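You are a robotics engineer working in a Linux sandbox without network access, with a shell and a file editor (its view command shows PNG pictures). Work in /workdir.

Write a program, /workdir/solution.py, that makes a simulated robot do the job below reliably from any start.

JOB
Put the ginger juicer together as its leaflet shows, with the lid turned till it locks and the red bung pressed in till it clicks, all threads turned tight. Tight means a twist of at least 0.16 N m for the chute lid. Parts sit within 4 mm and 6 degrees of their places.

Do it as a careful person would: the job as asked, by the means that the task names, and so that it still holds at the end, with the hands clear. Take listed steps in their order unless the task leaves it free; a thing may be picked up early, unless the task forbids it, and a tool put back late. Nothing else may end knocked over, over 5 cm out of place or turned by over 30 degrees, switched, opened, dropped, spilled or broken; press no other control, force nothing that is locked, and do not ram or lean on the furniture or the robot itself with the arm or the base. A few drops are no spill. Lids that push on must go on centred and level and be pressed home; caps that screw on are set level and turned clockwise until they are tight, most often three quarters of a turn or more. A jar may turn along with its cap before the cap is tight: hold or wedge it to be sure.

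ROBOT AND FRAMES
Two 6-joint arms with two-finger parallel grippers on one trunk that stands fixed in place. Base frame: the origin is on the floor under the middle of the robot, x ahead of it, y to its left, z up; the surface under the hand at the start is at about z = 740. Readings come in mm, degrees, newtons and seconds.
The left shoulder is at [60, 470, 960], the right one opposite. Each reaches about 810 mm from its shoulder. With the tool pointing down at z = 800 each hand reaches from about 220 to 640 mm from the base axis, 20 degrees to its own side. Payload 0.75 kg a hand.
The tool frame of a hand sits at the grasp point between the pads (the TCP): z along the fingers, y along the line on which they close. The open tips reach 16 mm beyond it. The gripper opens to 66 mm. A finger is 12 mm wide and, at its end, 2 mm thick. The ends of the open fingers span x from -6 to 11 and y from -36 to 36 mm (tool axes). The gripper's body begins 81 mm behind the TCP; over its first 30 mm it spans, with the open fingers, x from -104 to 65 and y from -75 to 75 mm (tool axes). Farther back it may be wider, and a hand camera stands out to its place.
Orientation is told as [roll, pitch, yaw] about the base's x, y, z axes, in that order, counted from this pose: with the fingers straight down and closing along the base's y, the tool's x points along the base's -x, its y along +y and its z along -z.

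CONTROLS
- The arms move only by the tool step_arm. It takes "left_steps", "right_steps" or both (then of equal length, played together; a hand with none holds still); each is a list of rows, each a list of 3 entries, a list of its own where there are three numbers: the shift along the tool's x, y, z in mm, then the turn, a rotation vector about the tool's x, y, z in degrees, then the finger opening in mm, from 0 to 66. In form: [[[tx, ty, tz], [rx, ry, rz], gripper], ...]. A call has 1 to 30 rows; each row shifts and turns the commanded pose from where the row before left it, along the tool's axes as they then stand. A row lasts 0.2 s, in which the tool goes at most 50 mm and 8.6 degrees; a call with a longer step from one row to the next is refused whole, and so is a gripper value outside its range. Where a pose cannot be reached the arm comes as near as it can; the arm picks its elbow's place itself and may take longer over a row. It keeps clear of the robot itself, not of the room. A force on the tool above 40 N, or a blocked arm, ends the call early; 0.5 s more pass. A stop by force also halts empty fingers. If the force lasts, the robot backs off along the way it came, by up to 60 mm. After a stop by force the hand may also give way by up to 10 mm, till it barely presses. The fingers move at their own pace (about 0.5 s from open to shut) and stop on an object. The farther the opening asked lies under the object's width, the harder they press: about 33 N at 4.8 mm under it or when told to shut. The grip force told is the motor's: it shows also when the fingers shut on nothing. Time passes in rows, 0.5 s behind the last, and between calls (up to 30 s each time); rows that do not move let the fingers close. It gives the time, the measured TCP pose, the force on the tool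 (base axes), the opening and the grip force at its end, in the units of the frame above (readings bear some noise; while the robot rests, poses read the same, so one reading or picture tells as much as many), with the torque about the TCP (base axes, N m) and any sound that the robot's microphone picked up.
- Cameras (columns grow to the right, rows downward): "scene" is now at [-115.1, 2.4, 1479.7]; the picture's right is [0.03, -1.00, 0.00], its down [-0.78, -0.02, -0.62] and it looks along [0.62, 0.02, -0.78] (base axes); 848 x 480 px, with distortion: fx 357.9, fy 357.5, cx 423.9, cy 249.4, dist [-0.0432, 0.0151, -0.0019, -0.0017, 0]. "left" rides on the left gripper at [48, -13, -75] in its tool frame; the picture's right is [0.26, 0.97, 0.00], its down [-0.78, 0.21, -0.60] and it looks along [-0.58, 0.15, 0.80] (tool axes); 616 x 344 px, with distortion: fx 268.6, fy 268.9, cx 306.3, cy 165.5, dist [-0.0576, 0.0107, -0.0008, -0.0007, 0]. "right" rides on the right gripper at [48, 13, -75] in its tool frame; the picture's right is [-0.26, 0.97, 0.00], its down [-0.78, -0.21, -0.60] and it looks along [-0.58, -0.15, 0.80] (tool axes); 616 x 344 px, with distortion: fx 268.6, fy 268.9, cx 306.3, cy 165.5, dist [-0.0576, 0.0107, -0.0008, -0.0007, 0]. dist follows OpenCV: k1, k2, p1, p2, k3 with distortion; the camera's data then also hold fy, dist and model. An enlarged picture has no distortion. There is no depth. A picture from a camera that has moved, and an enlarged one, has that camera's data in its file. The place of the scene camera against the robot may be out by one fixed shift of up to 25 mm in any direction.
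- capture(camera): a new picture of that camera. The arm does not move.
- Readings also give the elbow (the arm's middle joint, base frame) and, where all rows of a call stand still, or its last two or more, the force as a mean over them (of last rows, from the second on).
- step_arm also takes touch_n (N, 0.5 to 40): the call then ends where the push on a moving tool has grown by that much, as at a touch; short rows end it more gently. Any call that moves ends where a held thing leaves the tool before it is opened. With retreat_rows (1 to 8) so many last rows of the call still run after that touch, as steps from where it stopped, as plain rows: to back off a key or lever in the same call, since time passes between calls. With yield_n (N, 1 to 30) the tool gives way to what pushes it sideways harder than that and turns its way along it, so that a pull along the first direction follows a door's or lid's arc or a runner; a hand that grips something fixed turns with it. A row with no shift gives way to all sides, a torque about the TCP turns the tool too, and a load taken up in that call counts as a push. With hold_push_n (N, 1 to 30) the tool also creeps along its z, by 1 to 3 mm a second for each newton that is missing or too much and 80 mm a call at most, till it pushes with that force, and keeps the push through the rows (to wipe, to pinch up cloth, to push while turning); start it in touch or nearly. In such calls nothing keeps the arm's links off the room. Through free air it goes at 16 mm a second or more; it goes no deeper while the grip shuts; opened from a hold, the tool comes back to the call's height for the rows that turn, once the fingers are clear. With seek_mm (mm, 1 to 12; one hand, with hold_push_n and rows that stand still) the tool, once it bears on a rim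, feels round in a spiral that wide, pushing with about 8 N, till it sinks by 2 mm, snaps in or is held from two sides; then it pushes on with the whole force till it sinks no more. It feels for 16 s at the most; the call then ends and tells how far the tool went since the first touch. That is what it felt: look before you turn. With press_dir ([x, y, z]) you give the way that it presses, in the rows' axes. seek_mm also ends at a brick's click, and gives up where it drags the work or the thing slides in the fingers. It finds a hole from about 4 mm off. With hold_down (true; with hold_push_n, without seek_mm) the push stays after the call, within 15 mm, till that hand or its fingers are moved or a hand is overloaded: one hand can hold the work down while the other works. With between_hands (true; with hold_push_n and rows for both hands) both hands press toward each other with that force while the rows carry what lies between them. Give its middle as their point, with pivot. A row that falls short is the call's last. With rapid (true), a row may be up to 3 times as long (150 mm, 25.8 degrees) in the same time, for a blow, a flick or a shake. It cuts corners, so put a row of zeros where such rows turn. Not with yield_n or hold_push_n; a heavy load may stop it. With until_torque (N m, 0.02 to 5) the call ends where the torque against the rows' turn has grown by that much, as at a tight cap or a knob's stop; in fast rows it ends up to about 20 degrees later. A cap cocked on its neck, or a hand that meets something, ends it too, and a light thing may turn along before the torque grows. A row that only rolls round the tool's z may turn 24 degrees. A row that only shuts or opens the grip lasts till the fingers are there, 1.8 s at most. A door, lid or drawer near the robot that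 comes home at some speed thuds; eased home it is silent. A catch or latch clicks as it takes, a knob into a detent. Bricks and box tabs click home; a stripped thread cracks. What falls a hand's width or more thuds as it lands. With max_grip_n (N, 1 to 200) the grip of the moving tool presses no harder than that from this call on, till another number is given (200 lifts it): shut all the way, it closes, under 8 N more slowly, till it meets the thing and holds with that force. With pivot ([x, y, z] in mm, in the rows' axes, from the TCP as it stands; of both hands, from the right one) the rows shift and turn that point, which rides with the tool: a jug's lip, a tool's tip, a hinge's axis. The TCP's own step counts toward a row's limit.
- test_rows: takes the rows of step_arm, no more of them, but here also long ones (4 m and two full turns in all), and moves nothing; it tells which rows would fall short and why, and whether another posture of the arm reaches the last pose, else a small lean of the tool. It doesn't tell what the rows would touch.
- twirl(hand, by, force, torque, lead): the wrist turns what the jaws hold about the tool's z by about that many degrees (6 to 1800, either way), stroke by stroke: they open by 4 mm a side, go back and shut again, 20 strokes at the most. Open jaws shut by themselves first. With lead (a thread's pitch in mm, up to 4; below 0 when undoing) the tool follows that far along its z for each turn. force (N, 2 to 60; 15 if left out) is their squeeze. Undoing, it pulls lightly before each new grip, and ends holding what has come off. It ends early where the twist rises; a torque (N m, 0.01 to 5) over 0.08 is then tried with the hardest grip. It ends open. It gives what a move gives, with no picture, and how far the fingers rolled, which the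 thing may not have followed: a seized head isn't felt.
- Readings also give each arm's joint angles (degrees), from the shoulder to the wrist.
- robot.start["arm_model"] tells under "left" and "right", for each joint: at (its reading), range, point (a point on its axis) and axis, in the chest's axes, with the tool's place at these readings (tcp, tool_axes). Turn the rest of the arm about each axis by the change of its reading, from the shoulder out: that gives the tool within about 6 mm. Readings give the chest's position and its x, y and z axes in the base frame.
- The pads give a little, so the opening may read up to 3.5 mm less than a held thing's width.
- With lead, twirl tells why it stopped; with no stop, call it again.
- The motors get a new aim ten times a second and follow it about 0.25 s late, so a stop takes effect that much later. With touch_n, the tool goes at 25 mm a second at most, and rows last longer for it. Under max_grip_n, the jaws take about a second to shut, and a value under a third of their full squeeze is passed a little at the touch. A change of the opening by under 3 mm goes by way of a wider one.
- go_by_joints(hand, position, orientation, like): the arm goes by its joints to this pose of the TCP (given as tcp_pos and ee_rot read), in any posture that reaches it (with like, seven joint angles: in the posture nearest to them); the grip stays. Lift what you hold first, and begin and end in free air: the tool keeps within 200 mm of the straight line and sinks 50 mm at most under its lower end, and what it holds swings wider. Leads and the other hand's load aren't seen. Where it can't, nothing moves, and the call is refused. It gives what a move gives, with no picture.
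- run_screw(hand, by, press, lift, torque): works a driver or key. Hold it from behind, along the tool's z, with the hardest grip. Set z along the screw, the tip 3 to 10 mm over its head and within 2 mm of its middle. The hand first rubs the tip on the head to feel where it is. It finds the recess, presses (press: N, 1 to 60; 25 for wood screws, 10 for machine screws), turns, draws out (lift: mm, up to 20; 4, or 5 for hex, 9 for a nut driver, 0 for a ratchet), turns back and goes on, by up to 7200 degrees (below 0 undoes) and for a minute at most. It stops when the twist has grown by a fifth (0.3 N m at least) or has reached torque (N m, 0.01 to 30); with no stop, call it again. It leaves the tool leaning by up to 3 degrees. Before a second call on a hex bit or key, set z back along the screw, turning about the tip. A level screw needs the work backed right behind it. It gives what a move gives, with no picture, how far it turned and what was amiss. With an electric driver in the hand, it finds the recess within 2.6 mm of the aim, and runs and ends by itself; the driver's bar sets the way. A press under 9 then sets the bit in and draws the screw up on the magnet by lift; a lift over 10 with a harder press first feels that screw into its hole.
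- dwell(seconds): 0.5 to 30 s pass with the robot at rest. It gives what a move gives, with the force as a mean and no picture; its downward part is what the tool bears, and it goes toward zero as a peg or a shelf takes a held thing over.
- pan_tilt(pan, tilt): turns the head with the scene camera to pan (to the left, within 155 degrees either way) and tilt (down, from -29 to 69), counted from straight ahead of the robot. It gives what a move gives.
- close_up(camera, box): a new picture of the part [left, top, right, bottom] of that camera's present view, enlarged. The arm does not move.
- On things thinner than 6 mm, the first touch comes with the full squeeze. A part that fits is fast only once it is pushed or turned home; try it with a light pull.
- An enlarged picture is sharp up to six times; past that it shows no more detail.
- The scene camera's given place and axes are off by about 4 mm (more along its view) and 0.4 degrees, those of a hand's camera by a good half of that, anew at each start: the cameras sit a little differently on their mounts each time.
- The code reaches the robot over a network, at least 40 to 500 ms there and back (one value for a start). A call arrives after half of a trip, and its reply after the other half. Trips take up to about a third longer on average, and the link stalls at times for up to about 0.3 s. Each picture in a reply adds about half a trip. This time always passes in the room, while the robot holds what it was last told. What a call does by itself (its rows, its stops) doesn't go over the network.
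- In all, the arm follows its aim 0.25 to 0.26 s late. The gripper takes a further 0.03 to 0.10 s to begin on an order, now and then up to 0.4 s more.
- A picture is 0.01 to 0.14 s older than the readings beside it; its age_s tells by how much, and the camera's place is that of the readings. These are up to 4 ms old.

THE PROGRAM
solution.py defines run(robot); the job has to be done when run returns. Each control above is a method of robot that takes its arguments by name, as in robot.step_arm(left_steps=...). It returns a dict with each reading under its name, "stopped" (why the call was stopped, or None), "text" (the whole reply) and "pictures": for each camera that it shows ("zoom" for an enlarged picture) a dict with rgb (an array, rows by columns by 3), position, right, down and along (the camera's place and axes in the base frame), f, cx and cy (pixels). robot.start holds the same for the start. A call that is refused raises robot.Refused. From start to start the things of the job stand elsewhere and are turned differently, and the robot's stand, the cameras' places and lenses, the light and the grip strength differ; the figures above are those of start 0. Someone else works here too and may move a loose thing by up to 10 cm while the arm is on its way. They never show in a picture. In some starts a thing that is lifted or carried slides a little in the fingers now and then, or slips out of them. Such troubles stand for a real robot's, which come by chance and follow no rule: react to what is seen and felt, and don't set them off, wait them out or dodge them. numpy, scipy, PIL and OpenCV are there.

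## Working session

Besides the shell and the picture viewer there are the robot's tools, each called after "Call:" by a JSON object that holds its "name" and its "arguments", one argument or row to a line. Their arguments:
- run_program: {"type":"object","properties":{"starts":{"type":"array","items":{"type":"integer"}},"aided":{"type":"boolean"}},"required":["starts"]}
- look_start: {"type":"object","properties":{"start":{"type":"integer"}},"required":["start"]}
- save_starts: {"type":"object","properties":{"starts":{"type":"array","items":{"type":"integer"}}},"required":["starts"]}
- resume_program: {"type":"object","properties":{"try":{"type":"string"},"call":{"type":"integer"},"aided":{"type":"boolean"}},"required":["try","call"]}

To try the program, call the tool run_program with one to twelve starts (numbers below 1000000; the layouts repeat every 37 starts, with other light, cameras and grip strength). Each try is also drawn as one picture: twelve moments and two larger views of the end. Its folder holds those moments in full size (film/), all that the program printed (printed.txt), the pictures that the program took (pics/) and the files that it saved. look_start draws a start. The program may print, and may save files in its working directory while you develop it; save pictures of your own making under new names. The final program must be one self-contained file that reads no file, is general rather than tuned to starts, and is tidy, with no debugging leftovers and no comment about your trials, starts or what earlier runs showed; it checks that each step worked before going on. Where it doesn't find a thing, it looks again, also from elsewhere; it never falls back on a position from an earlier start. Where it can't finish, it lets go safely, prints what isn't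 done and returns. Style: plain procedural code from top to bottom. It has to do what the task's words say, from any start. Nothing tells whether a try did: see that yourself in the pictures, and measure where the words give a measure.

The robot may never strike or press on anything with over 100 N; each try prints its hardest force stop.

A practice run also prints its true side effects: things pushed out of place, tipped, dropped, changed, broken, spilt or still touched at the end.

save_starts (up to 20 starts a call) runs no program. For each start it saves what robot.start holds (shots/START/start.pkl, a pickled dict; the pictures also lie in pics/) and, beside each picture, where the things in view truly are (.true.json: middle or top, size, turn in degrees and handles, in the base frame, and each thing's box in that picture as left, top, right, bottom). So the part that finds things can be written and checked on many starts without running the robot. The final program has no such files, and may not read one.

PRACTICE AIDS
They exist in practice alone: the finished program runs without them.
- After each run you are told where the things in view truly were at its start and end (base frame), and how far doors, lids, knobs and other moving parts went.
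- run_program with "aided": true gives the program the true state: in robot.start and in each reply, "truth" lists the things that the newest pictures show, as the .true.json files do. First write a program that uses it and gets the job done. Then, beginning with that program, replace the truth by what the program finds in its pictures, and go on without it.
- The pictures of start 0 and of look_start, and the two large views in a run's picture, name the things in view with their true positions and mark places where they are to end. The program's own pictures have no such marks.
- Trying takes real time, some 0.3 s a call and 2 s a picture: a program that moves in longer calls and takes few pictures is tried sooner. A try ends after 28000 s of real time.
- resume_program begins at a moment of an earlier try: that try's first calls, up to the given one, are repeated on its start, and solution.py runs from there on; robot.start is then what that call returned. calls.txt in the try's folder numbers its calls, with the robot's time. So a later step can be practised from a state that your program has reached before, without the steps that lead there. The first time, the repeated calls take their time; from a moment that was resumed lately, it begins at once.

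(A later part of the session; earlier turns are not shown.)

```bash
cd /workdir; ls runs/003_start0 runs/003_start0/*/; cat runs/003_start0/calls.txt; python3 - <<'E'
import json
for s in range(37):
    for c in ('scene','left','right'):
        for t in json.load(open(f'/workdir/shots/{s}/pics/000_{c}.true.json'))['things']:
            if 'size' not in t or len(t)>7: print(s,c,t)
E
```

```text
runs/003_start0:
calls.txt
film
film.png
pics
printed.txt
solution.py

runs/003_start0/film/:
00_0s.png
01_0s.png
02_0s.png
03_4s.png
04_4s.png
05_4s.png
06_4s.png
07_4s.png
08_4s.png
09_8s.png
10_8s.png
11_8s.png

runs/003_start0/pics/:
000_left.json
000_left.png
000_right.json
000_right.png
000_scene.json
000_scene.png
003_scene.json
003_scene.png
004_zoom.json
004_zoom.png
005_zoom.json
005_zoom.png
006_zoom.json
006_zoom.png
007_zoom.json
007_zoom.png
008_zoom.json
008_zoom.png
009_zoom.json
009_zoom.png
010_zoom.json
010_zoom.png
011_zoom.json
011_zoom.png
012_zoom.json
012_zoom.png
013_zoom.json
013_zoom.png
1 1.9 s step_arm
2 3.4 s pan_tilt
3 3.7 s capture
4 4.1 s close_up
5 4.5 s close_up
6 4.9 s close_up
7 5.4 s close_up
8 5.9 s close_up
9 6.3 s close_up
10 6.7 s close_up
11 7.1 s close_up
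12 7.5 s close_up
13 7.9 s close_up
17 scene {'name': 'compress cloth', 'centre': [723.0, -375.0, 749.0], 'corners': [[612.0, -231.0, 741.0], [619.0, -511.0, 741.0], [818.0, -503.0, 741.0], [806.0, -233.0, 744.0]], 'top_z': 774.0, 'own_corners': [[612.0, -231.0, 741.0], [806.0, -233.0, 744.0], [818.0, -503.0, 741.0], [619.0, -511.0, 741.0]], 'lies_open': 0.45, 'box': [537, 114, 658, 172]}
17 left {'name': 'compress cloth', 'centre': [723.0, -375.0, 749.0], 'corners': [[612.0, -231.0, 741.0], [619.0, -511.0, 741.0], [818.0, -503.0, 741.0], [806.0, -233.0, 744.0]], 'top_z': 774.0, 'own_corners': [[612.0, -231.0, 741.0], [806.0, -233.0, 744.0], [818.0, -503.0, 741.0], [619.0, -511.0, 741.0]], 'lies_open': 0.45, 'box': [31, 197, 93, 220]}
17 right {'name': 'compress cloth', 'centre': [723.0, -375.0, 749.0], 'corners': [[612.0, -231.0, 741.0], [619.0, -511.0, 741.0], [818.0, -503.0, 741.0], [806.0, -233.0, 744.0]], 'top_z': 774.0, 'own_corners': [[612.0, -231.0, 741.0], [806.0, -233.0, 744.0], [818.0, -503.0, 741.0], [619.0, -511.0, 741.0]], 'lies_open': 0.45, 'box': [215, 151, 379, 248]}
```

View /workdir/runs/003_start0/film.png

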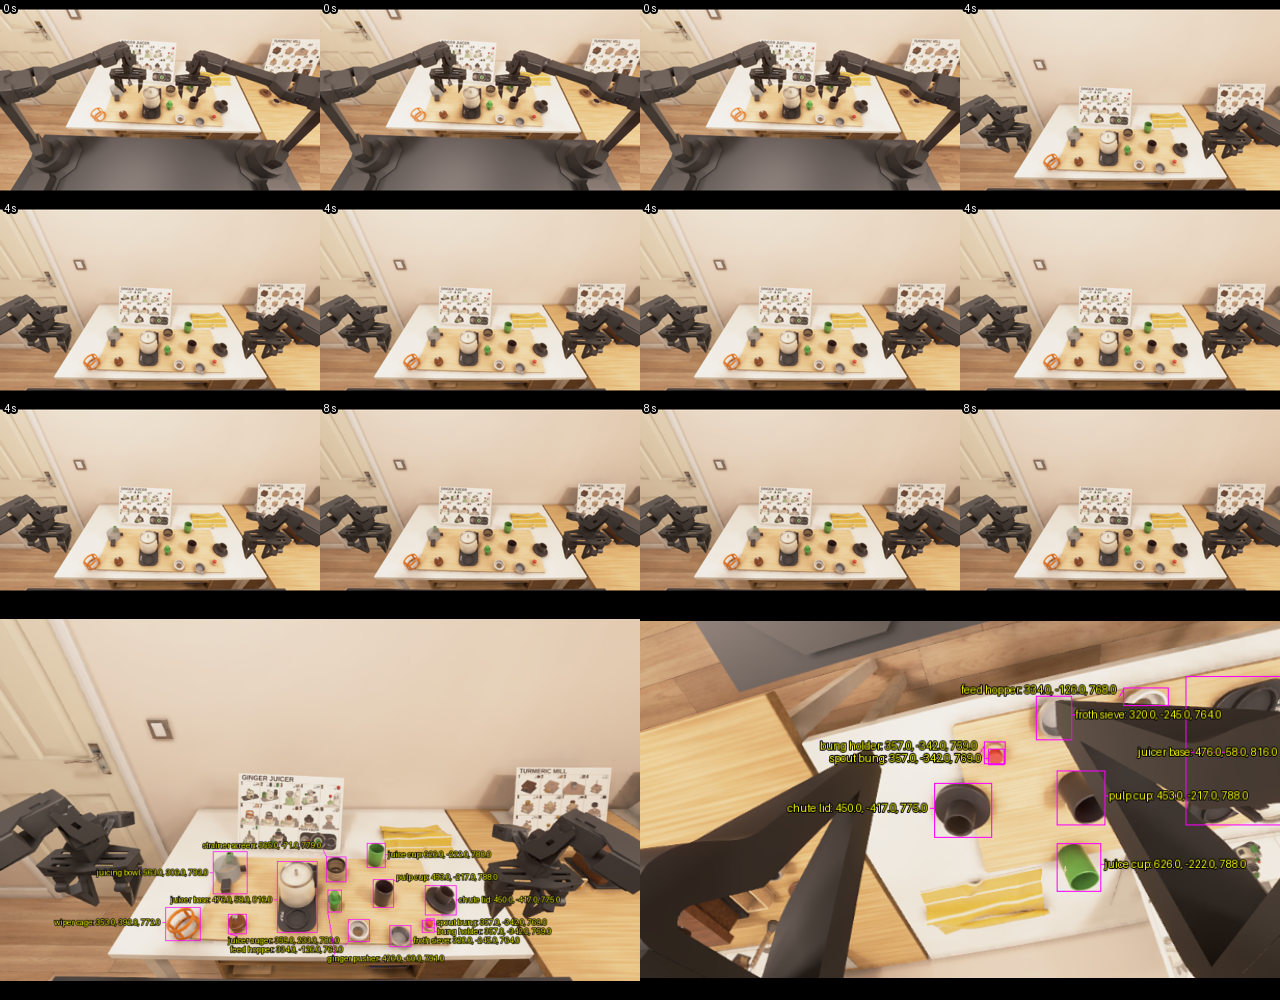

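```bash
cd /workdir; python3 -c "
from PIL import Image
import glob
for f in sorted(glob.glob('runs/003_start0/pics/*zoom.png')): print(f,Image.open(f).size)
"; cat runs/003_start0/pics/005_zoom.json
```

```text
runs/003_start0/pics/004_zoom.png (848, 482)
runs/003_start0/pics/005_zoom.png (848, 482)
runs/003_start0/pics/006_zoom.png (848, 482)
runs/003_start0/pics/007_zoom.png (848, 482)
runs/003_start0/pics/008_zoom.png (848, 482)
runs/003_start0/pics/009_zoom.png (848, 482)
runs/003_start0/pics/010_zoom.png (848, 482)
runs/003_start0/pics/011_zoom.png (848, 482)
runs/003_start0/pics/012_zoom.png (848, 482)
runs/003_start0/pics/013_zoom.png (848, 482)
{"position": [-97.5, 0.2, 1508.8], "right": [0.0017, -1.0, 0.0], "down": [-0.5738, -0.001, -0.819], "along": [0.819, 0.0014, -0.5738], "f": 3430.7, "cx": 1133.4, "cy": 446.1, "age_s": 0.044}
```

View /workdir/runs/003_start0/pics/004_zoom.png

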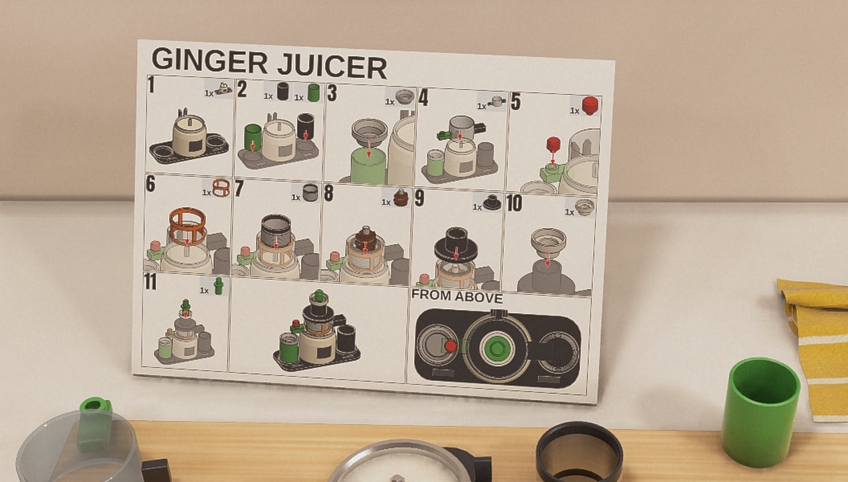

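View /workdir/runs/003_start0/pics/005_zoom.png

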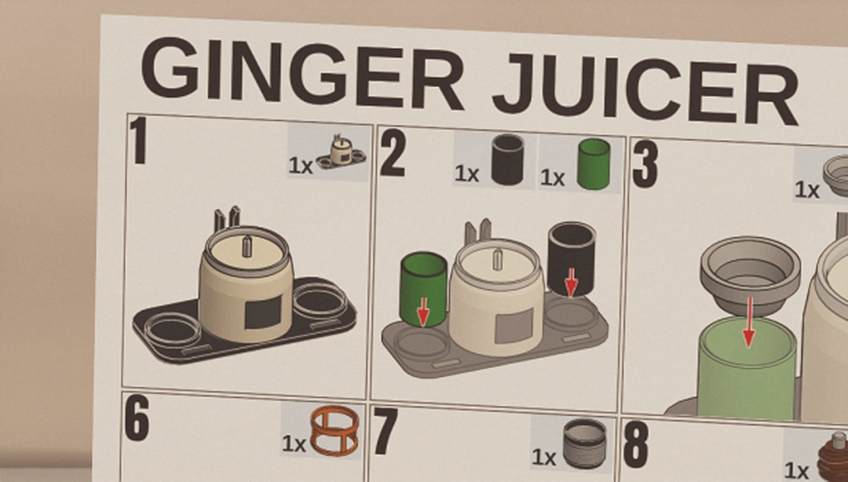

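```bash
cd /workdir; python3 -c "
from PIL import Image
M=Image.new('RGB',(848*2,482*3))
for k,i in enumerate([8,11,6,12,9,13]):
    M.paste(Image.open(f'runs/003_start0/pics/{i:03d}_zoom.png'),((k%2)*848,(k//2)*482))
M.save('/tmp/m.png')
"
```

```text
(no output)
```

View /tmp/m.png

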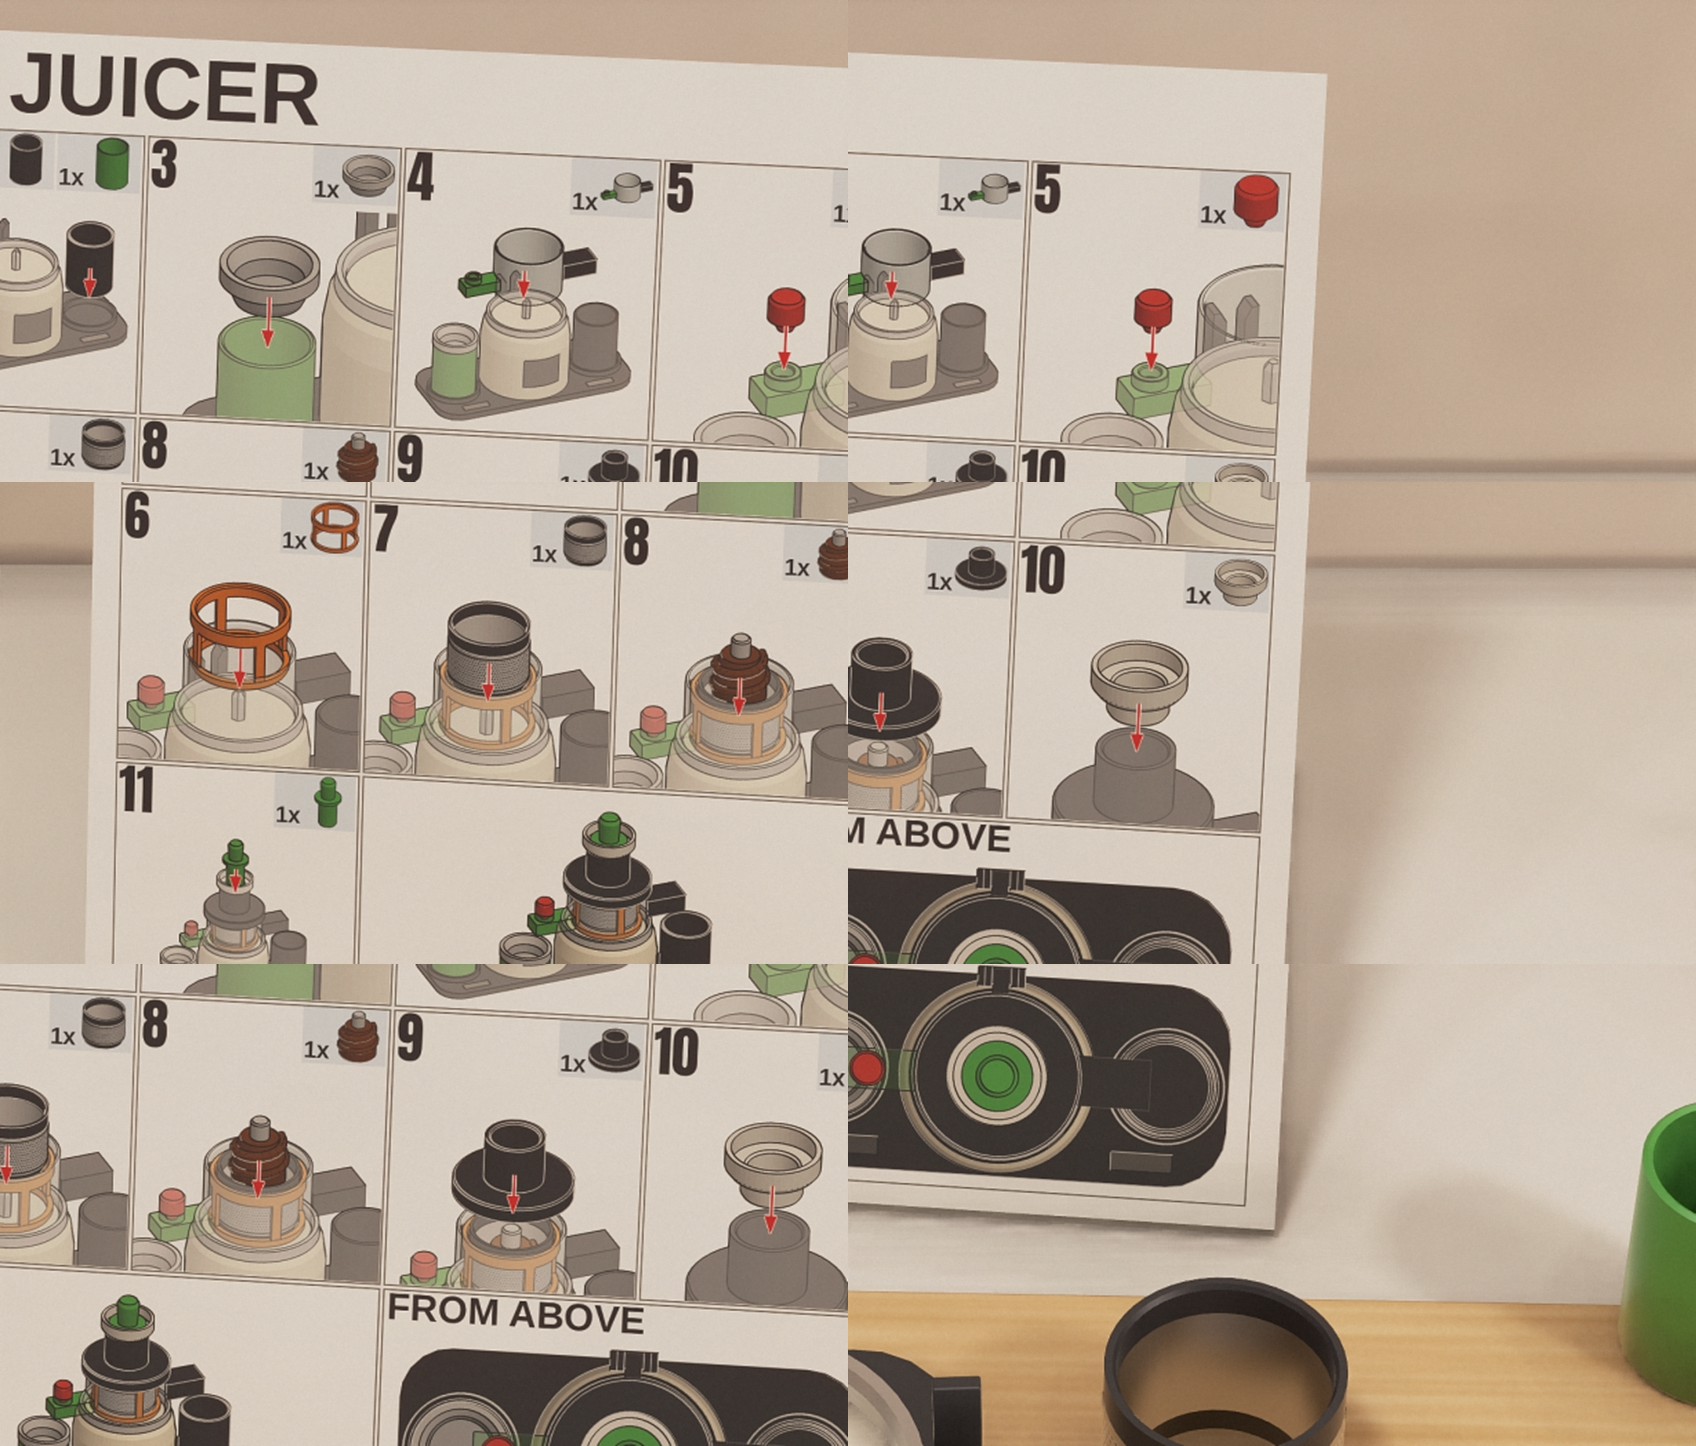

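```bash
cd /workdir; python3 - <<'E'
import json,collections,pickle
T=collections.defaultdict(set)
for s in range(37):
    for c in ('scene','left','right'):
        for t in json.load(open(f'/workdir/shots/{s}/pics/000_{c}.true.json'))['things']:
            if 'size' in t: T[t['name']].add(tuple(t['size']))
for n,v in T.items(): print(n,v)
for s in range(0,37,3):
    S=pickle.load(open(f'shots/{s}/start.pkl','rb'))
    p=S['pictures']
    print(s,S['left_tcp_pos'],S['right_tcp_pos'],S['head pan, tilt'],p['scene']['position'],p['scene']['f'],p['scene']['rgb'].shape,p['left']['f'],p['right']['f'],p['left']['rgb'].shape,S['chest position'],S['arm_model']['left']['point'][1])
E
cat > solution.py <<'E'
import numpy as np, json
def run(robot):
    r=robot.step_arm(left_steps=[[[20,40,-10],[0,0,0],66]]*6, right_steps=[[[20,-40,-10],[0,0,0],66]]*6)
    r=robot.pan_tilt(pan=0,tilt=50)
    r=robot.capture(camera='scene')
    T=r['truth']
    print(T)
    json.dump(T,open('truth.json','w'))
    if isinstance(T,dict): T=T.get('scene',T)
    if isinstance(T,dict): T=T['things']
    for t in T:
        if 'board' in t['name'] or 'holder' in t['name'] or 'cloth' in t['name']: continue
        b=t['box']
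        u=(b[0]+b[2])/2; v=(b[1]+b[3])/2
        h=max(40,(b[3]-b[1])/2+8,((b[2]-b[0])/2+8)*480/848)
        r=robot.close_up(camera='scene',box=[u-h*848/480,v-h,u+h*848/480,v+h])
        print(t['name'],r['text'])
E
```

```text
juicer base {(272.0, 125.0, 128.0)}
juice cup {(57.0, 57.0, 72.0)}
froth sieve {(58.0, 58.0, 24.0)}
pulp cup {(57.0, 57.0, 72.0)}
juicing bowl {(182.0, 108.0, 62.0)}
wiper cage {(79.0, 79.0, 50.0)}
strainer screen {(68.0, 68.0, 55.0)}
juicer auger {(50.0, 48.0, 56.0)}
feed hopper {(59.0, 59.0, 32.0)}
ginger pusher {(42.0, 42.0, 78.0)}
spout bung {(21.0, 21.0, 22.0)}
chute lid {(99.0, 99.0, 52.0)}
bung holder {(32.0, 30.0, 14.0)}
juicer prep board {(760.0, 335.0, 12.0)}
0 [328.4, 128.8, 1029.9] [323.6, -140.7, 1003.1] [1.5, 51.5] [-115.1    2.4 1479.7] 357.9 (480, 848, 3) 268.6 268.6 (344, 616, 3) [-0.3, -0.0, 960.0] [60.0, 470.0, 0.0]
3 [369.5, 193.8, 1029.5] [334.3, -110.4, 1035.3] [-1.6, 53.5] [-117.8   -2.5 1476.4] 408.5 (480, 848, 3) 268.6 268.6 (344, 616, 3) [0.1, 0.2, 960.1] [60.0, 470.0, 0.0]
6 [344.7, 72.2, 1001.9] [293.2, -198.0, 1132.5] [-14.0, 49.0] [-114.7  -23.1 1483.8] 364.6 (480, 848, 3) 268.6 268.6 (344, 616, 3) [0.0, -0.2, 960.1] [60.0, 470.0, 0.0]
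9 [279.1, 74.6, 1047.6] [324.7, -138.1, 1032.3] [10.2, 39.0] [-102.7   18.7 1501.2] 310.2 (480, 848, 3) 268.6 268.6 (344, 616, 3) [-0.1, 0.0, 960.0] [60.0, 470.0, 0.0]
12 [338.7, 97.2, 1040.9] [291.6, -199.9, 1099.1] [3.4, 54.4] [-119.1    5.3 1475.1] 348.5 (480, 848, 3) 268.6 268.6 (344, 616, 3) [0.1, 0.1, 960.1] [60.0, 470.0, 0.0]
15 [258.7, 129.8, 1102.5] [326.0, -134.8, 1002.9] [15.7, 57.0] [-126.    22.8 1471.1] 337.8 (480, 848, 3) 268.6 268.6 (344, 616, 3) [0.1, -0.1, 960.0] [60.0, 470.0, 0.0]
18 [333.1, 116.2, 1002.5] [261.0, -124.4, 1093.3] [16.8, 44.6] [-110.9   29.  1491.2] 401.4 (480, 848, 3) 268.6 268.6 (344, 616, 3) [0.1, 0.2, 960.0] [60.0, 470.0, 0.0]
21 [344.9, 71.9, 1000.9] [352.8, -329.5, 1089.7] [-1.5, 53.7] [-118.    -2.4 1476.1] 383.4 (480, 848, 3) 268.6 268.6 (344, 616, 3) [0.0, 0.0, 960.2] [60.0, 470.0, 0.0]
24 [320.9, 147.7, 1003.2] [330.1, -123.4, 1002.3] [-4.4, 40.4] [-102.6   -8.  1498.8] 329.6 (480, 848, 3) 268.6 268.6 (344, 616, 3) [-0.1, 0.1, 959.7] [60.0, 470.0, 0.0]
27 [351.0, 30.5, 1001.0] [366.0, -299.0, 1046.5] [-5.2, 48.1] [-111.1   -8.7 1485.2] 324.1 (480, 848, 3) 268.6 268.6 (344, 616, 3) [-0.0, 0.0, 960.0] [60.0, 470.0, 0.0]
30 [321.7, 145.8, 1002.3] [334.9, -109.9, 1001.7] [15.6, 50.1] [-116.7   25.2 1481.9] 324.3 (480, 848, 3) 268.6 268.6 (344, 616, 3) [0.1, -0.1, 960.1] [60.0, 470.0, 0.0]
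33 [342.6, 84.4, 1037.7] [308.9, -171.8, 1063.5] [-8.6, 52.7] [-117.7  -13.5 1477.6] 388.6 (480, 848, 3) 268.6 268.6 (344, 616, 3) [0.1, 0.1, 959.8] [60.0, 470.0, 0.0]
36 [281.6, 63.7, 1070.6] [325.7, -262.2, 1095.0] [-10.8, 50.3] [-115.1  -17.6 1481.6] 398.4 (480, 848, 3) 268.6 268.6 (344, 616, 3) [0.1, 0.0, 960.0] [60.0, 470.0, 0.0]
```

Call:
{"name": "run_program", "arguments": {
  "starts": [1,3],
  "aided": true
}}

```text
start 1: the program crashed; ended at 3 s after 3 calls; force stops 0; side effects: none; picture: runs/004_start1/film.png
truly, at the start (base frame, mm): juicer base middle [543.0, -70.0, 816.0], turned -90.0 degrees; juice cup middle [507.0, -495.0, 776.0], turned -22.0 degrees; froth sieve middle [329.0, -67.0, 764.0], turned 126.0 degrees; pulp cup middle [397.0, -221.0, 788.0], turned -98.0 degrees; juicing bowl middle [597.0, 254.0, 783.0], turned 82.0 degrees; wiper cage middle [404.0, 330.0, 773.0], turned 69.0 degrees; strainer screen middle [365.0, 52.0, 779.0], turned 146.0 degrees; juicer auger middle [417.0, -59.0, 780.0], turned -70.0 degrees; feed hopper middle [341.0, -311.0, 768.0], turned 130.0 degrees; ginger pusher middle [631.0, -261.0, 791.0], turned 123.0 degrees; spout bung middle [365.0, -395.0, 769.0], turned -90.0 degrees; chute lid middle [580.0, -385.0, 778.0], turned -90.0 degrees; juicer prep board middle [480.0, -70.0, 746.0], turned -90.0 degrees; bung holder middle [365.0, -395.0, 759.0], turned -90.0 degrees
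truly, at the end (base frame, mm): juicer base middle [543.0, -70.0, 816.0], turned -90.0 degrees; juice cup middle [507.0, -495.0, 776.0], turned -22.0 degrees; froth sieve middle [329.0, -67.0, 764.0], turned 126.0 degrees; pulp cup middle [397.0, -221.0, 788.0], turned -98.0 degrees; juicing bowl middle [597.0, 254.0, 783.0], turned 82.0 degrees; wiper cage middle [404.0, 330.0, 773.0], turned 69.0 degrees; strainer screen middle [365.0, 52.0, 779.0], turned 146.0 degrees; juicer auger middle [417.0, -59.0, 780.0], turned -70.0 degrees; feed hopper middle [341.0, -311.0, 768.0], turned 130.0 degrees; ginger pusher middle [631.0, -261.0, 791.0], turned 123.0 degrees; spout bung middle [365.0, -395.0, 769.0], turned -90.0 degrees; chute lid middle [580.0, -385.0, 778.0], turned -90.0 degrees; bung holder middle [365.0, -395.0, 759.0], turned -90.0 degrees
[{'name': 'juicer base', 'centre': [543.0, -70.0, 816.0], 'size': [272.0, 125.0, 128.0], 'yaw': -90.0, 'tilt': 0, 'foot_top_z': [752.0, 880.0]}, {'name': 'juice cup', 'centre': [507.0, -495.0, 776.0], 'size': [57.0, 57.0, 72.0], 'yaw': -22.0, 'tilt': 0, 'foot_top_z': [740.0, 812.0]}, {'name': 'froth sieve', 'centre': [329.0, -67.0, 764.0], 'size': [58.0, 58.0, 24.0], 'yaw': 126.0, 'tilt': 0, 'foot_top_z': [752.0, 776.0]}, {'name': 'pulp cup', 'centre': [397.0, -221.0, 788.0], 'size': [57.0, 57.0, 72.0], 'yaw': -98.0, 'tilt': 0, 'foot_top_z': [752.0, 824.0]}, {'name': 'juicing bowl', 'centre': [597.0, 254.0, 783.0], 'size': [182.0, 108.0, 62.0], 'yaw': 82.0, 'tilt': 0, 'foot_top_z': [752.0, 814.0]}, {'name': 'wiper cage', 'centre': [404.0, 330.0, 773.0], 'size': [79.0, 79.0, 50.0], 'yaw': 69.0, 'tilt': 13, 'foot_top_z': [737.0, 809.0]}, {'name': 'strainer screen', 'centre': [365.0, 52.0, 779.0], 'size': [68.0, 68.0, 55.0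], 'yaw': 146.0, 'tilt': 0, 'foot_top_z': [752.0, 807.0]}, {'name': 'juicer auger', 'centre': [417.0, -59.0, 780.0], 'size': [50.0, 48.0, 56.0], 'yaw': -70.0, 'tilt': 0, 'foot_top_z': [752.0, 807.0]}, {'name': 'feed hopper', 'centre': [341.0, -311.0, 768.0], 'size': [59.0, 59.0, 32.0], 'yaw': 130.0, 'tilt': 0, 'foot_top_z': [752.0, 784.0]}, {'name': 'ginger pusher', 'centre': [631.0, -261.0, 791.0], 'size': [42.0, 42.0, 78.0], 'yaw': 123.0, 'tilt': 0, 'foot_top_z': [752.0, 830.0]}, {'name': 'spout bung', 'centre': [365.0, -395.0, 769.0], 'size': [21.0, 21.0, 22.0], 'yaw': -90.0, 'tilt': 0, 'foot_top_z': [758.0, 780.0]}, {'name': 'chute lid', 'centre': [580.0, -385.0, 778.0], 'size': [99.0, 99.0, 52.0], 'yaw': -90.0, 'tilt': 0, 'foot_top_z': [752.0, 804.0]}, {'name': 'bung holder', 'centre': [365.0, -395.0, 759.0], 'size': [32.0, 30.0, 14.0], 'yaw': -90.0, 'tilt': 0, 'foot_top_z': [752.0, 766.0]}]
Traceback (most recent call last):
  File "solution.py", line 13, in run
    b=t['box']
      ~^^^^^^^
KeyError: 'box'

start 3: the program crashed; ended at 3 s after 3 calls; force stops 0; side effects: none; picture: runs/004_start3/film.png
truly, at the start (base frame, mm): juicer base middle [584.0, 78.0, 816.0], turned 70.0 degrees; juice cup middle [471.0, -243.0, 788.0], turned -24.0 degrees; froth sieve middle [419.0, -112.0, 764.0], turned 70.0 degrees; pulp cup middle [425.0, 83.0, 788.0], turned 175.0 degrees; juicing bowl middle [628.0, 411.0, 783.0], turned -60.0 degrees; wiper cage middle [474.0, 475.0, 774.0], turned 100.0 degrees; strainer screen middle [322.0, 228.0, 779.0], turned 12.0 degrees; juicer auger middle [292.0, 327.0, 773.0], turned 88.0 degrees; feed hopper middle [422.0, 176.0, 768.0], turned -18.0 degrees; ginger pusher middle [335.0, -339.0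, 760.0], turned -4.0 degrees; spout bung middle [365.0, -245.0, 769.0], turned -90.0 degrees; chute lid middle [594.0, -299.0, 778.0], turned 104.0 degrees; bung holder middle [365.0, -245.0, 759.0], turned -90.0 degrees; juicer prep board middle [480.0, 80.0, 746.0], turned -90.0 degrees
truly, at the end (base frame, mm): juicer base middle [584.0, 78.0, 816.0], turned 70.0 degrees; juice cup middle [471.0, -243.0, 788.0], turned -24.0 degrees; froth sieve middle [419.0, -112.0, 764.0], turned 70.0 degrees; pulp cup middle [425.0, 83.0, 788.0], turned 175.0 degrees; juicing bowl middle [628.0, 411.0, 783.0], turned -60.0 degrees; wiper cage middle [474.0, 475.0, 774.0], turned 100.0 degrees; strainer screen middle [322.0, 228.0, 779.0], turned 12.0 degrees; juicer auger middle [292.0, 327.0, 773.0], turned 88.0 degrees; feed hopper middle [422.0, 176.0, 768.0], turned -18.0 degrees; ginger pusher middle [335.0, -339.0, 760.0], turned -4.0 degrees; spout bung middle [365.0, -245.0, 769.0], turned -90.0 degrees; chute lid middle [594.0, -299.0, 778.0], turned 104.0 degrees; bung holder middle [365.0, -245.0, 759.0], turned -90.0 degrees
[{'name': 'juicer base', 'centre': [584.0, 78.0, 816.0], 'size': [272.0, 125.0, 128.0], 'yaw': 70.0, 'tilt': 0, 'foot_top_z': [752.0, 880.0]}, {'name': 'juice cup', 'centre': [471.0, -243.0, 788.0], 'size': [57.0, 57.0, 72.0], 'yaw': -24.0, 'tilt': 0, 'foot_top_z': [752.0, 824.0]}, {'name': 'froth sieve', 'centre': [419.0, -112.0, 764.0], 'size': [58.0, 58.0, 24.0], 'yaw': 70.0, 'tilt': 0, 'foot_top_z': [752.0, 776.0]}, {'name': 'pulp cup', 'centre': [425.0, 83.0, 788.0], 'size': [57.0, 57.0, 72.0], 'yaw': 175.0, 'tilt': 0, 'foot_top_z': [752.0, 824.0]}, {'name': 'juicing bowl', 'centre': [628.0, 411.0, 783.0], 'size': [182.0, 108.0, 62.0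], 'yaw': -60.0, 'tilt': 0, 'foot_top_z': [752.0, 814.0]}, {'name': 'wiper cage', 'centre': [474.0, 475.0, 774.0], 'size': [79.0, 79.0, 50.0], 'yaw': 100.0, 'tilt': 15, 'foot_top_z': [738.0, 810.0]}, {'name': 'strainer screen', 'centre': [322.0, 228.0, 779.0], 'size': [68.0, 68.0, 55.0], 'yaw': 12.0, 'tilt': 0, 'foot_top_z': [752.0, 807.0]}, {'name': 'juicer auger', 'centre': [292.0, 327.0, 773.0], 'size': [50.0, 48.0, 56.0], 'yaw': 88.0, 'tilt': 25, 'foot_top_z': [738.0, 809.0]}, {'name': 'feed hopper', 'centre': [422.0, 176.0, 768.0], 'size': [59.0, 59.0, 32.0], 'yaw': -18.0, 'tilt': 0, 'foot_top_z': [752.0, 784.0]}, {'name': 'ginger pusher', 'centre': [335.0, -339.0, 760.0], 'size': [42.0, 42.0, 78.0], 'yaw': -4.0, 'tilt': 82, 'foot_top_z': [725.0, 794.0]}, {'name': 'spout bung', 'centre': [365.0, -245.0, 769.0], 'size': [21.0, 21.0, 22.0], 'yaw': -90.0, 'tilt': 0, 'foot_top_z': [758.0, 780.0]}, {'name': 'chute lid', 'centre': [594.0, -299.0, 778.0], 'size': [99.0, 99.0, 52.0], 'yaw': 104.0, 'tilt': 0, 'foot_top_z': [752.0, 804.0]}, {'name': 'bung holder', 'centre': [365.0, -245.0, 759.0], 'size': [32.0, 30.0, 14.0], 'yaw': -90.0, 'tilt': 0, 'foot_top_z': [752.0, 766.0]}]
Traceback (most recent call last):
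  File "solution.py", line 13, in run
    b=t['box']
      ~^^^^^^^
KeyError: 'box'
```

```bash
cd /workdir; cat > solution.py <<'E'
import numpy as np, json, os, time
def run(robot):
    print(os.getcwd(), os.cpu_count())
    r=robot.step_arm(left_steps=[[[20,50,-10],[0,0,0],66]]*6, right_steps=[[[20,-50,-10],[0,0,0],66]]*6)
    r=robot.pan_tilt(pan=0,tilt=50)
    r=robot.capture(camera='scene')
    T=r['truth']
    json.dump(T,open('truth.json','w'))
    p=r['pictures']['scene']
    def proj(X):
        d=np.array(X)-p['position']
        x,y=d@p['right']/(d@p['along']),d@p['down']/(d@p['along'])
        k=1+p['dist'][0]*(x*x+y*y)
        return p['cx']+p['f']*x*k,p['cy']+p['f']*y*k
    for t in T:
        if 'board' in t['name'] or 'holder' in t['name'] or 'cloth' in t['name']: continue
        u,v=proj(t['centre'])
        h=40
        t0=time.time()
        r=robot.close_up(camera='scene',box=[u-h*848/480,v-h,u+h*848/480,v+h])
        print(t['name'],r['text'],round(time.time()-t0,1))
E
```

```text
(no output)
```

Call:
{"name": "run_program", "arguments": {
  "starts": [1,3],
  "aided": true
}}

```text
start 1: the program crashed; ended at 0 s after 1 calls; force stops 0; side effects: none; picture: runs/005_start1/film.png
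truly, at the start (base frame, mm): juicer base middle [543.0, -70.0, 816.0], turned -90.0 degrees; juice cup middle [507.0, -495.0, 776.0], turned -22.0 degrees; froth sieve middle [329.0, -67.0, 764.0], turned 126.0 degrees; pulp cup middle [397.0, -221.0, 788.0], turned -98.0 degrees; juicing bowl middle [597.0, 254.0, 783.0], turned 82.0 degrees; wiper cage middle [404.0, 330.0, 773.0], turned 69.0 degrees; strainer screen middle [365.0, 52.0, 779.0], turned 146.0 degrees; juicer auger middle [417.0, -59.0, 780.0], turned -70.0 degrees; feed hopper middle [341.0, -311.0, 768.0], turned 130.0 degrees; ginger pusher middle [631.0, -261.0, 791.0], turned 123.0 degrees; spout bung middle [365.0, -395.0, 769.0], turned -90.0 degrees; chute lid middle [580.0, -385.0, 778.0], turned -90.0 degrees; juicer prep board middle [480.0, -70.0, 746.0], turned -90.0 degrees; bung holder middle [365.0, -395.0, 759.0], turned -90.0 degrees
truly, at the end (base frame, mm): juicer base middle [543.0, -70.0, 816.0], turned -90.0 degrees; juice cup middle [507.0, -495.0, 776.0], turned -22.0 degrees; froth sieve middle [329.0, -67.0, 764.0], turned 126.0 degrees; pulp cup middle [397.0, -221.0, 788.0], turned -98.0 degrees; juicing bowl middle [597.0, 254.0, 783.0], turned 82.0 degrees; wiper cage middle [404.0, 330.0, 773.0], turned 69.0 degrees; strainer screen middle [365.0, 52.0, 779.0], turned 146.0 degrees; juicer auger middle [417.0, -59.0, 780.0], turned -70.0 degrees; feed hopper middle [341.0, -311.0, 768.0], turned 130.0 degrees; ginger pusher middle [631.0, -261.0, 791.0], turned 123.0 degrees; spout bung middle [365.0, -395.0, 769.0], turned -90.0 degrees; chute lid middle [580.0, -385.0, 778.0], turned -90.0 degrees; juicer prep board middle [480.0, -70.0, 746.0], turned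 -90.0 degrees; bung holder middle [365.0, -395.0, 759.0], turned -90.0 degrees
/workdir/runs/005_start1 2
Traceback (most recent call last):
  File "solution.py", line 4, in run
    r=robot.step_arm(left_steps=[[[20,50,-10],[0,0,0],66]]*6, right_steps=[[[20,-50,-10],[0,0,0],66]]*6)
Refused: row 1 steps farther than a row can; nothing moved

start 3: the program crashed; ended at 0 s after 1 calls; force stops 0; side effects: none; picture: runs/005_start3/film.png
truly, at the start (base frame, mm): juicer base middle [584.0, 78.0, 816.0], turned 70.0 degrees; juice cup middle [471.0, -243.0, 788.0], turned -24.0 degrees; froth sieve middle [419.0, -112.0, 764.0], turned 70.0 degrees; pulp cup middle [425.0, 83.0, 788.0], turned 175.0 degrees; juicing bowl middle [628.0, 411.0, 783.0], turned -60.0 degrees; wiper cage middle [474.0, 475.0, 774.0], turned 100.0 degrees; strainer screen middle [322.0, 228.0, 779.0], turned 12.0 degrees; juicer auger middle [292.0, 327.0, 773.0], turned 88.0 degrees; feed hopper middle [422.0, 176.0, 768.0], turned -18.0 degrees; ginger pusher middle [335.0, -339.0, 760.0], turned -4.0 degrees; spout bung middle [365.0, -245.0, 769.0], turned -90.0 degrees; chute lid middle [594.0, -299.0, 778.0], turned 104.0 degrees; bung holder middle [365.0, -245.0, 759.0], turned -90.0 degrees; juicer prep board middle [480.0, 80.0, 746.0], turned -90.0 degrees
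truly, at the end (base frame, mm): juicer base middle [584.0, 78.0, 816.0], turned 70.0 degrees; juice cup middle [471.0, -243.0, 788.0], turned -24.0 degrees; froth sieve middle [419.0, -112.0, 764.0], turned 70.0 degrees; pulp cup middle [425.0, 83.0, 788.0], turned 175.0 degrees; juicing bowl middle [628.0, 411.0, 783.0], turned -60.0 degrees; wiper cage middle [474.0, 475.0, 774.0], turned 100.0 degrees; strainer screen middle [322.0, 228.0, 779.0], turned 12.0 degrees; juicer auger middle [292.0, 327.0, 773.0], turned 88.0 degrees; feed hopper middle [422.0, 176.0, 768.0], turned -18.0 degrees; ginger pusher middle [335.0, -339.0, 760.0], turned -4.0 degrees; spout bung middle [365.0, -245.0, 769.0], turned -90.0 degrees; chute lid middle [594.0, -299.0, 778.0], turned 104.0 degrees; bung holder middle [365.0, -245.0, 759.0], turned -90.0 degrees; juicer prep board middle [480.0, 80.0, 746.0], turned -90.0 degrees
/workdir/runs/005_start3 2
Traceback (most recent call last):
  File "solution.py", line 4, in run
    r=robot.step_arm(left_steps=[[[20,50,-10],[0,0,0],66]]*6, right_steps=[[[20,-50,-10],[0,0,0],66]]*6)
Refused: row 1 steps farther than a row can; nothing moved
```

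```bash
cd /workdir; sed -i 's/\[\[\[20,50,-10\],\[0,0,0\],66\]\]\*6/[[[15,40,-10],[0,0,0],66]]*8/; s/\[\[\[20,-50,-10\],\[0,0,0\],66\]\]\*6/[[[15,-40,-10],[0,0,0],66]]*8/' solution.py; head -5 solution.py
```

```text
import numpy as np, json, os, time
def run(robot):
    print(os.getcwd(), os.cpu_count())
    r=robot.step_arm(left_steps=[[[15,40,-10],[0,0,0],66]]*8, right_steps=[[[15,-40,-10],[0,0,0],66]]*8)
    r=robot.pan_tilt(pan=0,tilt=50)
```

Call:
{"name": "run_program", "arguments": {
  "starts": [3],
  "aided": true
}}

```text
start 3: the program ran to its end; ended at 5 s after 15 calls; force stops 0; side effects: none; picture: runs/006_start3/film.png
truly, at the start (base frame, mm): juicer base middle [584.0, 78.0, 816.0], turned 70.0 degrees; juice cup middle [471.0, -243.0, 788.0], turned -24.0 degrees; froth sieve middle [419.0, -112.0, 764.0], turned 70.0 degrees; pulp cup middle [425.0, 83.0, 788.0], turned 175.0 degrees; juicing bowl middle [628.0, 411.0, 783.0], turned -60.0 degrees; wiper cage middle [474.0, 475.0, 774.0], turned 100.0 degrees; strainer screen middle [322.0, 228.0, 779.0], turned 12.0 degrees; juicer auger middle [292.0, 327.0, 773.0], turned 88.0 degrees; feed hopper middle [422.0, 176.0, 768.0], turned -18.0 degrees; ginger pusher middle [335.0, -339.0, 760.0], turned -4.0 degrees; spout bung middle [365.0, -245.0, 769.0], turned -90.0 degrees; chute lid middle [594.0, -299.0, 778.0], turned 104.0 degrees; bung holder middle [365.0, -245.0, 759.0], turned -90.0 degrees; juicer prep board middle [480.0, 80.0, 746.0], turned -90.0 degrees
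truly, at the end (base frame, mm): juicer base middle [584.0, 78.0, 816.0], turned 70.0 degrees; juice cup middle [471.0, -243.0, 788.0], turned -24.0 degrees; froth sieve middle [419.0, -112.0, 764.0], turned 70.0 degrees; pulp cup middle [425.0, 83.0, 788.0], turned 175.0 degrees; juicing bowl middle [628.0, 411.0, 783.0], turned -60.0 degrees; wiper cage middle [474.0, 475.0, 774.0], turned 100.0 degrees; strainer screen middle [322.0, 228.0, 779.0], turned 12.0 degrees; juicer auger middle [292.0, 327.0, 773.0], turned 88.0 degrees; feed hopper middle [422.0, 176.0, 768.0], turned -18.0 degrees; ginger pusher middle [335.0, -339.0, 760.0], turned -4.0 degrees; spout bung middle [365.0, -245.0, 769.0], turned -90.0 degrees; chute lid middle [594.0, -299.0, 778.0], turned 104.0 degrees; bung holder middle [365.0, -245.0, 759.0], turned -90.0 degrees
/workdir/runs/006_start3 2
juicer base 5.99 times; it has an f, cx and cy of its own 0.8
juice cup 5.92 times; it has an f, cx and cy of its own 0.8
froth sieve 5.96 times; it has an f, cx and cy of its own 0.8
pulp cup 5.98 times; it has an f, cx and cy of its own 0.8
juicing bowl 5.90 times; it has an f, cx and cy of its own 0.6
wiper cage 5.85 times; it has an f, cx and cy of its own 0.7
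strainer screen 5.93 times; it has an f, cx and cy of its own 0.8
juicer auger 5.88 times; it has an f, cx and cy of its own 0.7
feed hopper 5.97 times; it has an f, cx and cy of its own 0.7
ginger pusher 5.83 times; it has an f, cx and cy of its own 0.6
spout bung 5.89 times; it has an f, cx and cy of its own 0.7
chute lid 5.90 times; it has an f, cx and cy of its own 0.7
```

```bash
cd /workdir; python3 -c "
from PIL import Image
import glob
fs=sorted(glob.glob('runs/006_start3/pics/*zoom.png'))
M=Image.new('RGB',(848*2,482*2))
M.paste(Image.open(fs[0]),(0,0)); M.paste(Image.open(fs[4]),(848,0))
for k,f in enumerate([fs[5],fs[11],fs[6],fs[1]]):
    M.paste(Image.open(f).crop((212,0,636,482)),(k*424,482))
M.save('/tmp/m.png')
M=Image.new('RGB',(560*3,560*2))
for k,f in enumerate([fs[2],fs[3],fs[7],fs[8],fs[9],fs[10]]):
    M.paste(Image.open(f).crop((424-140,100,424+140,380)).resize((560,560),Image.BICUBIC),(k%3*560,k//3*560))
M.save('/tmp/m2.png')
"
```

```text
(no output)
```

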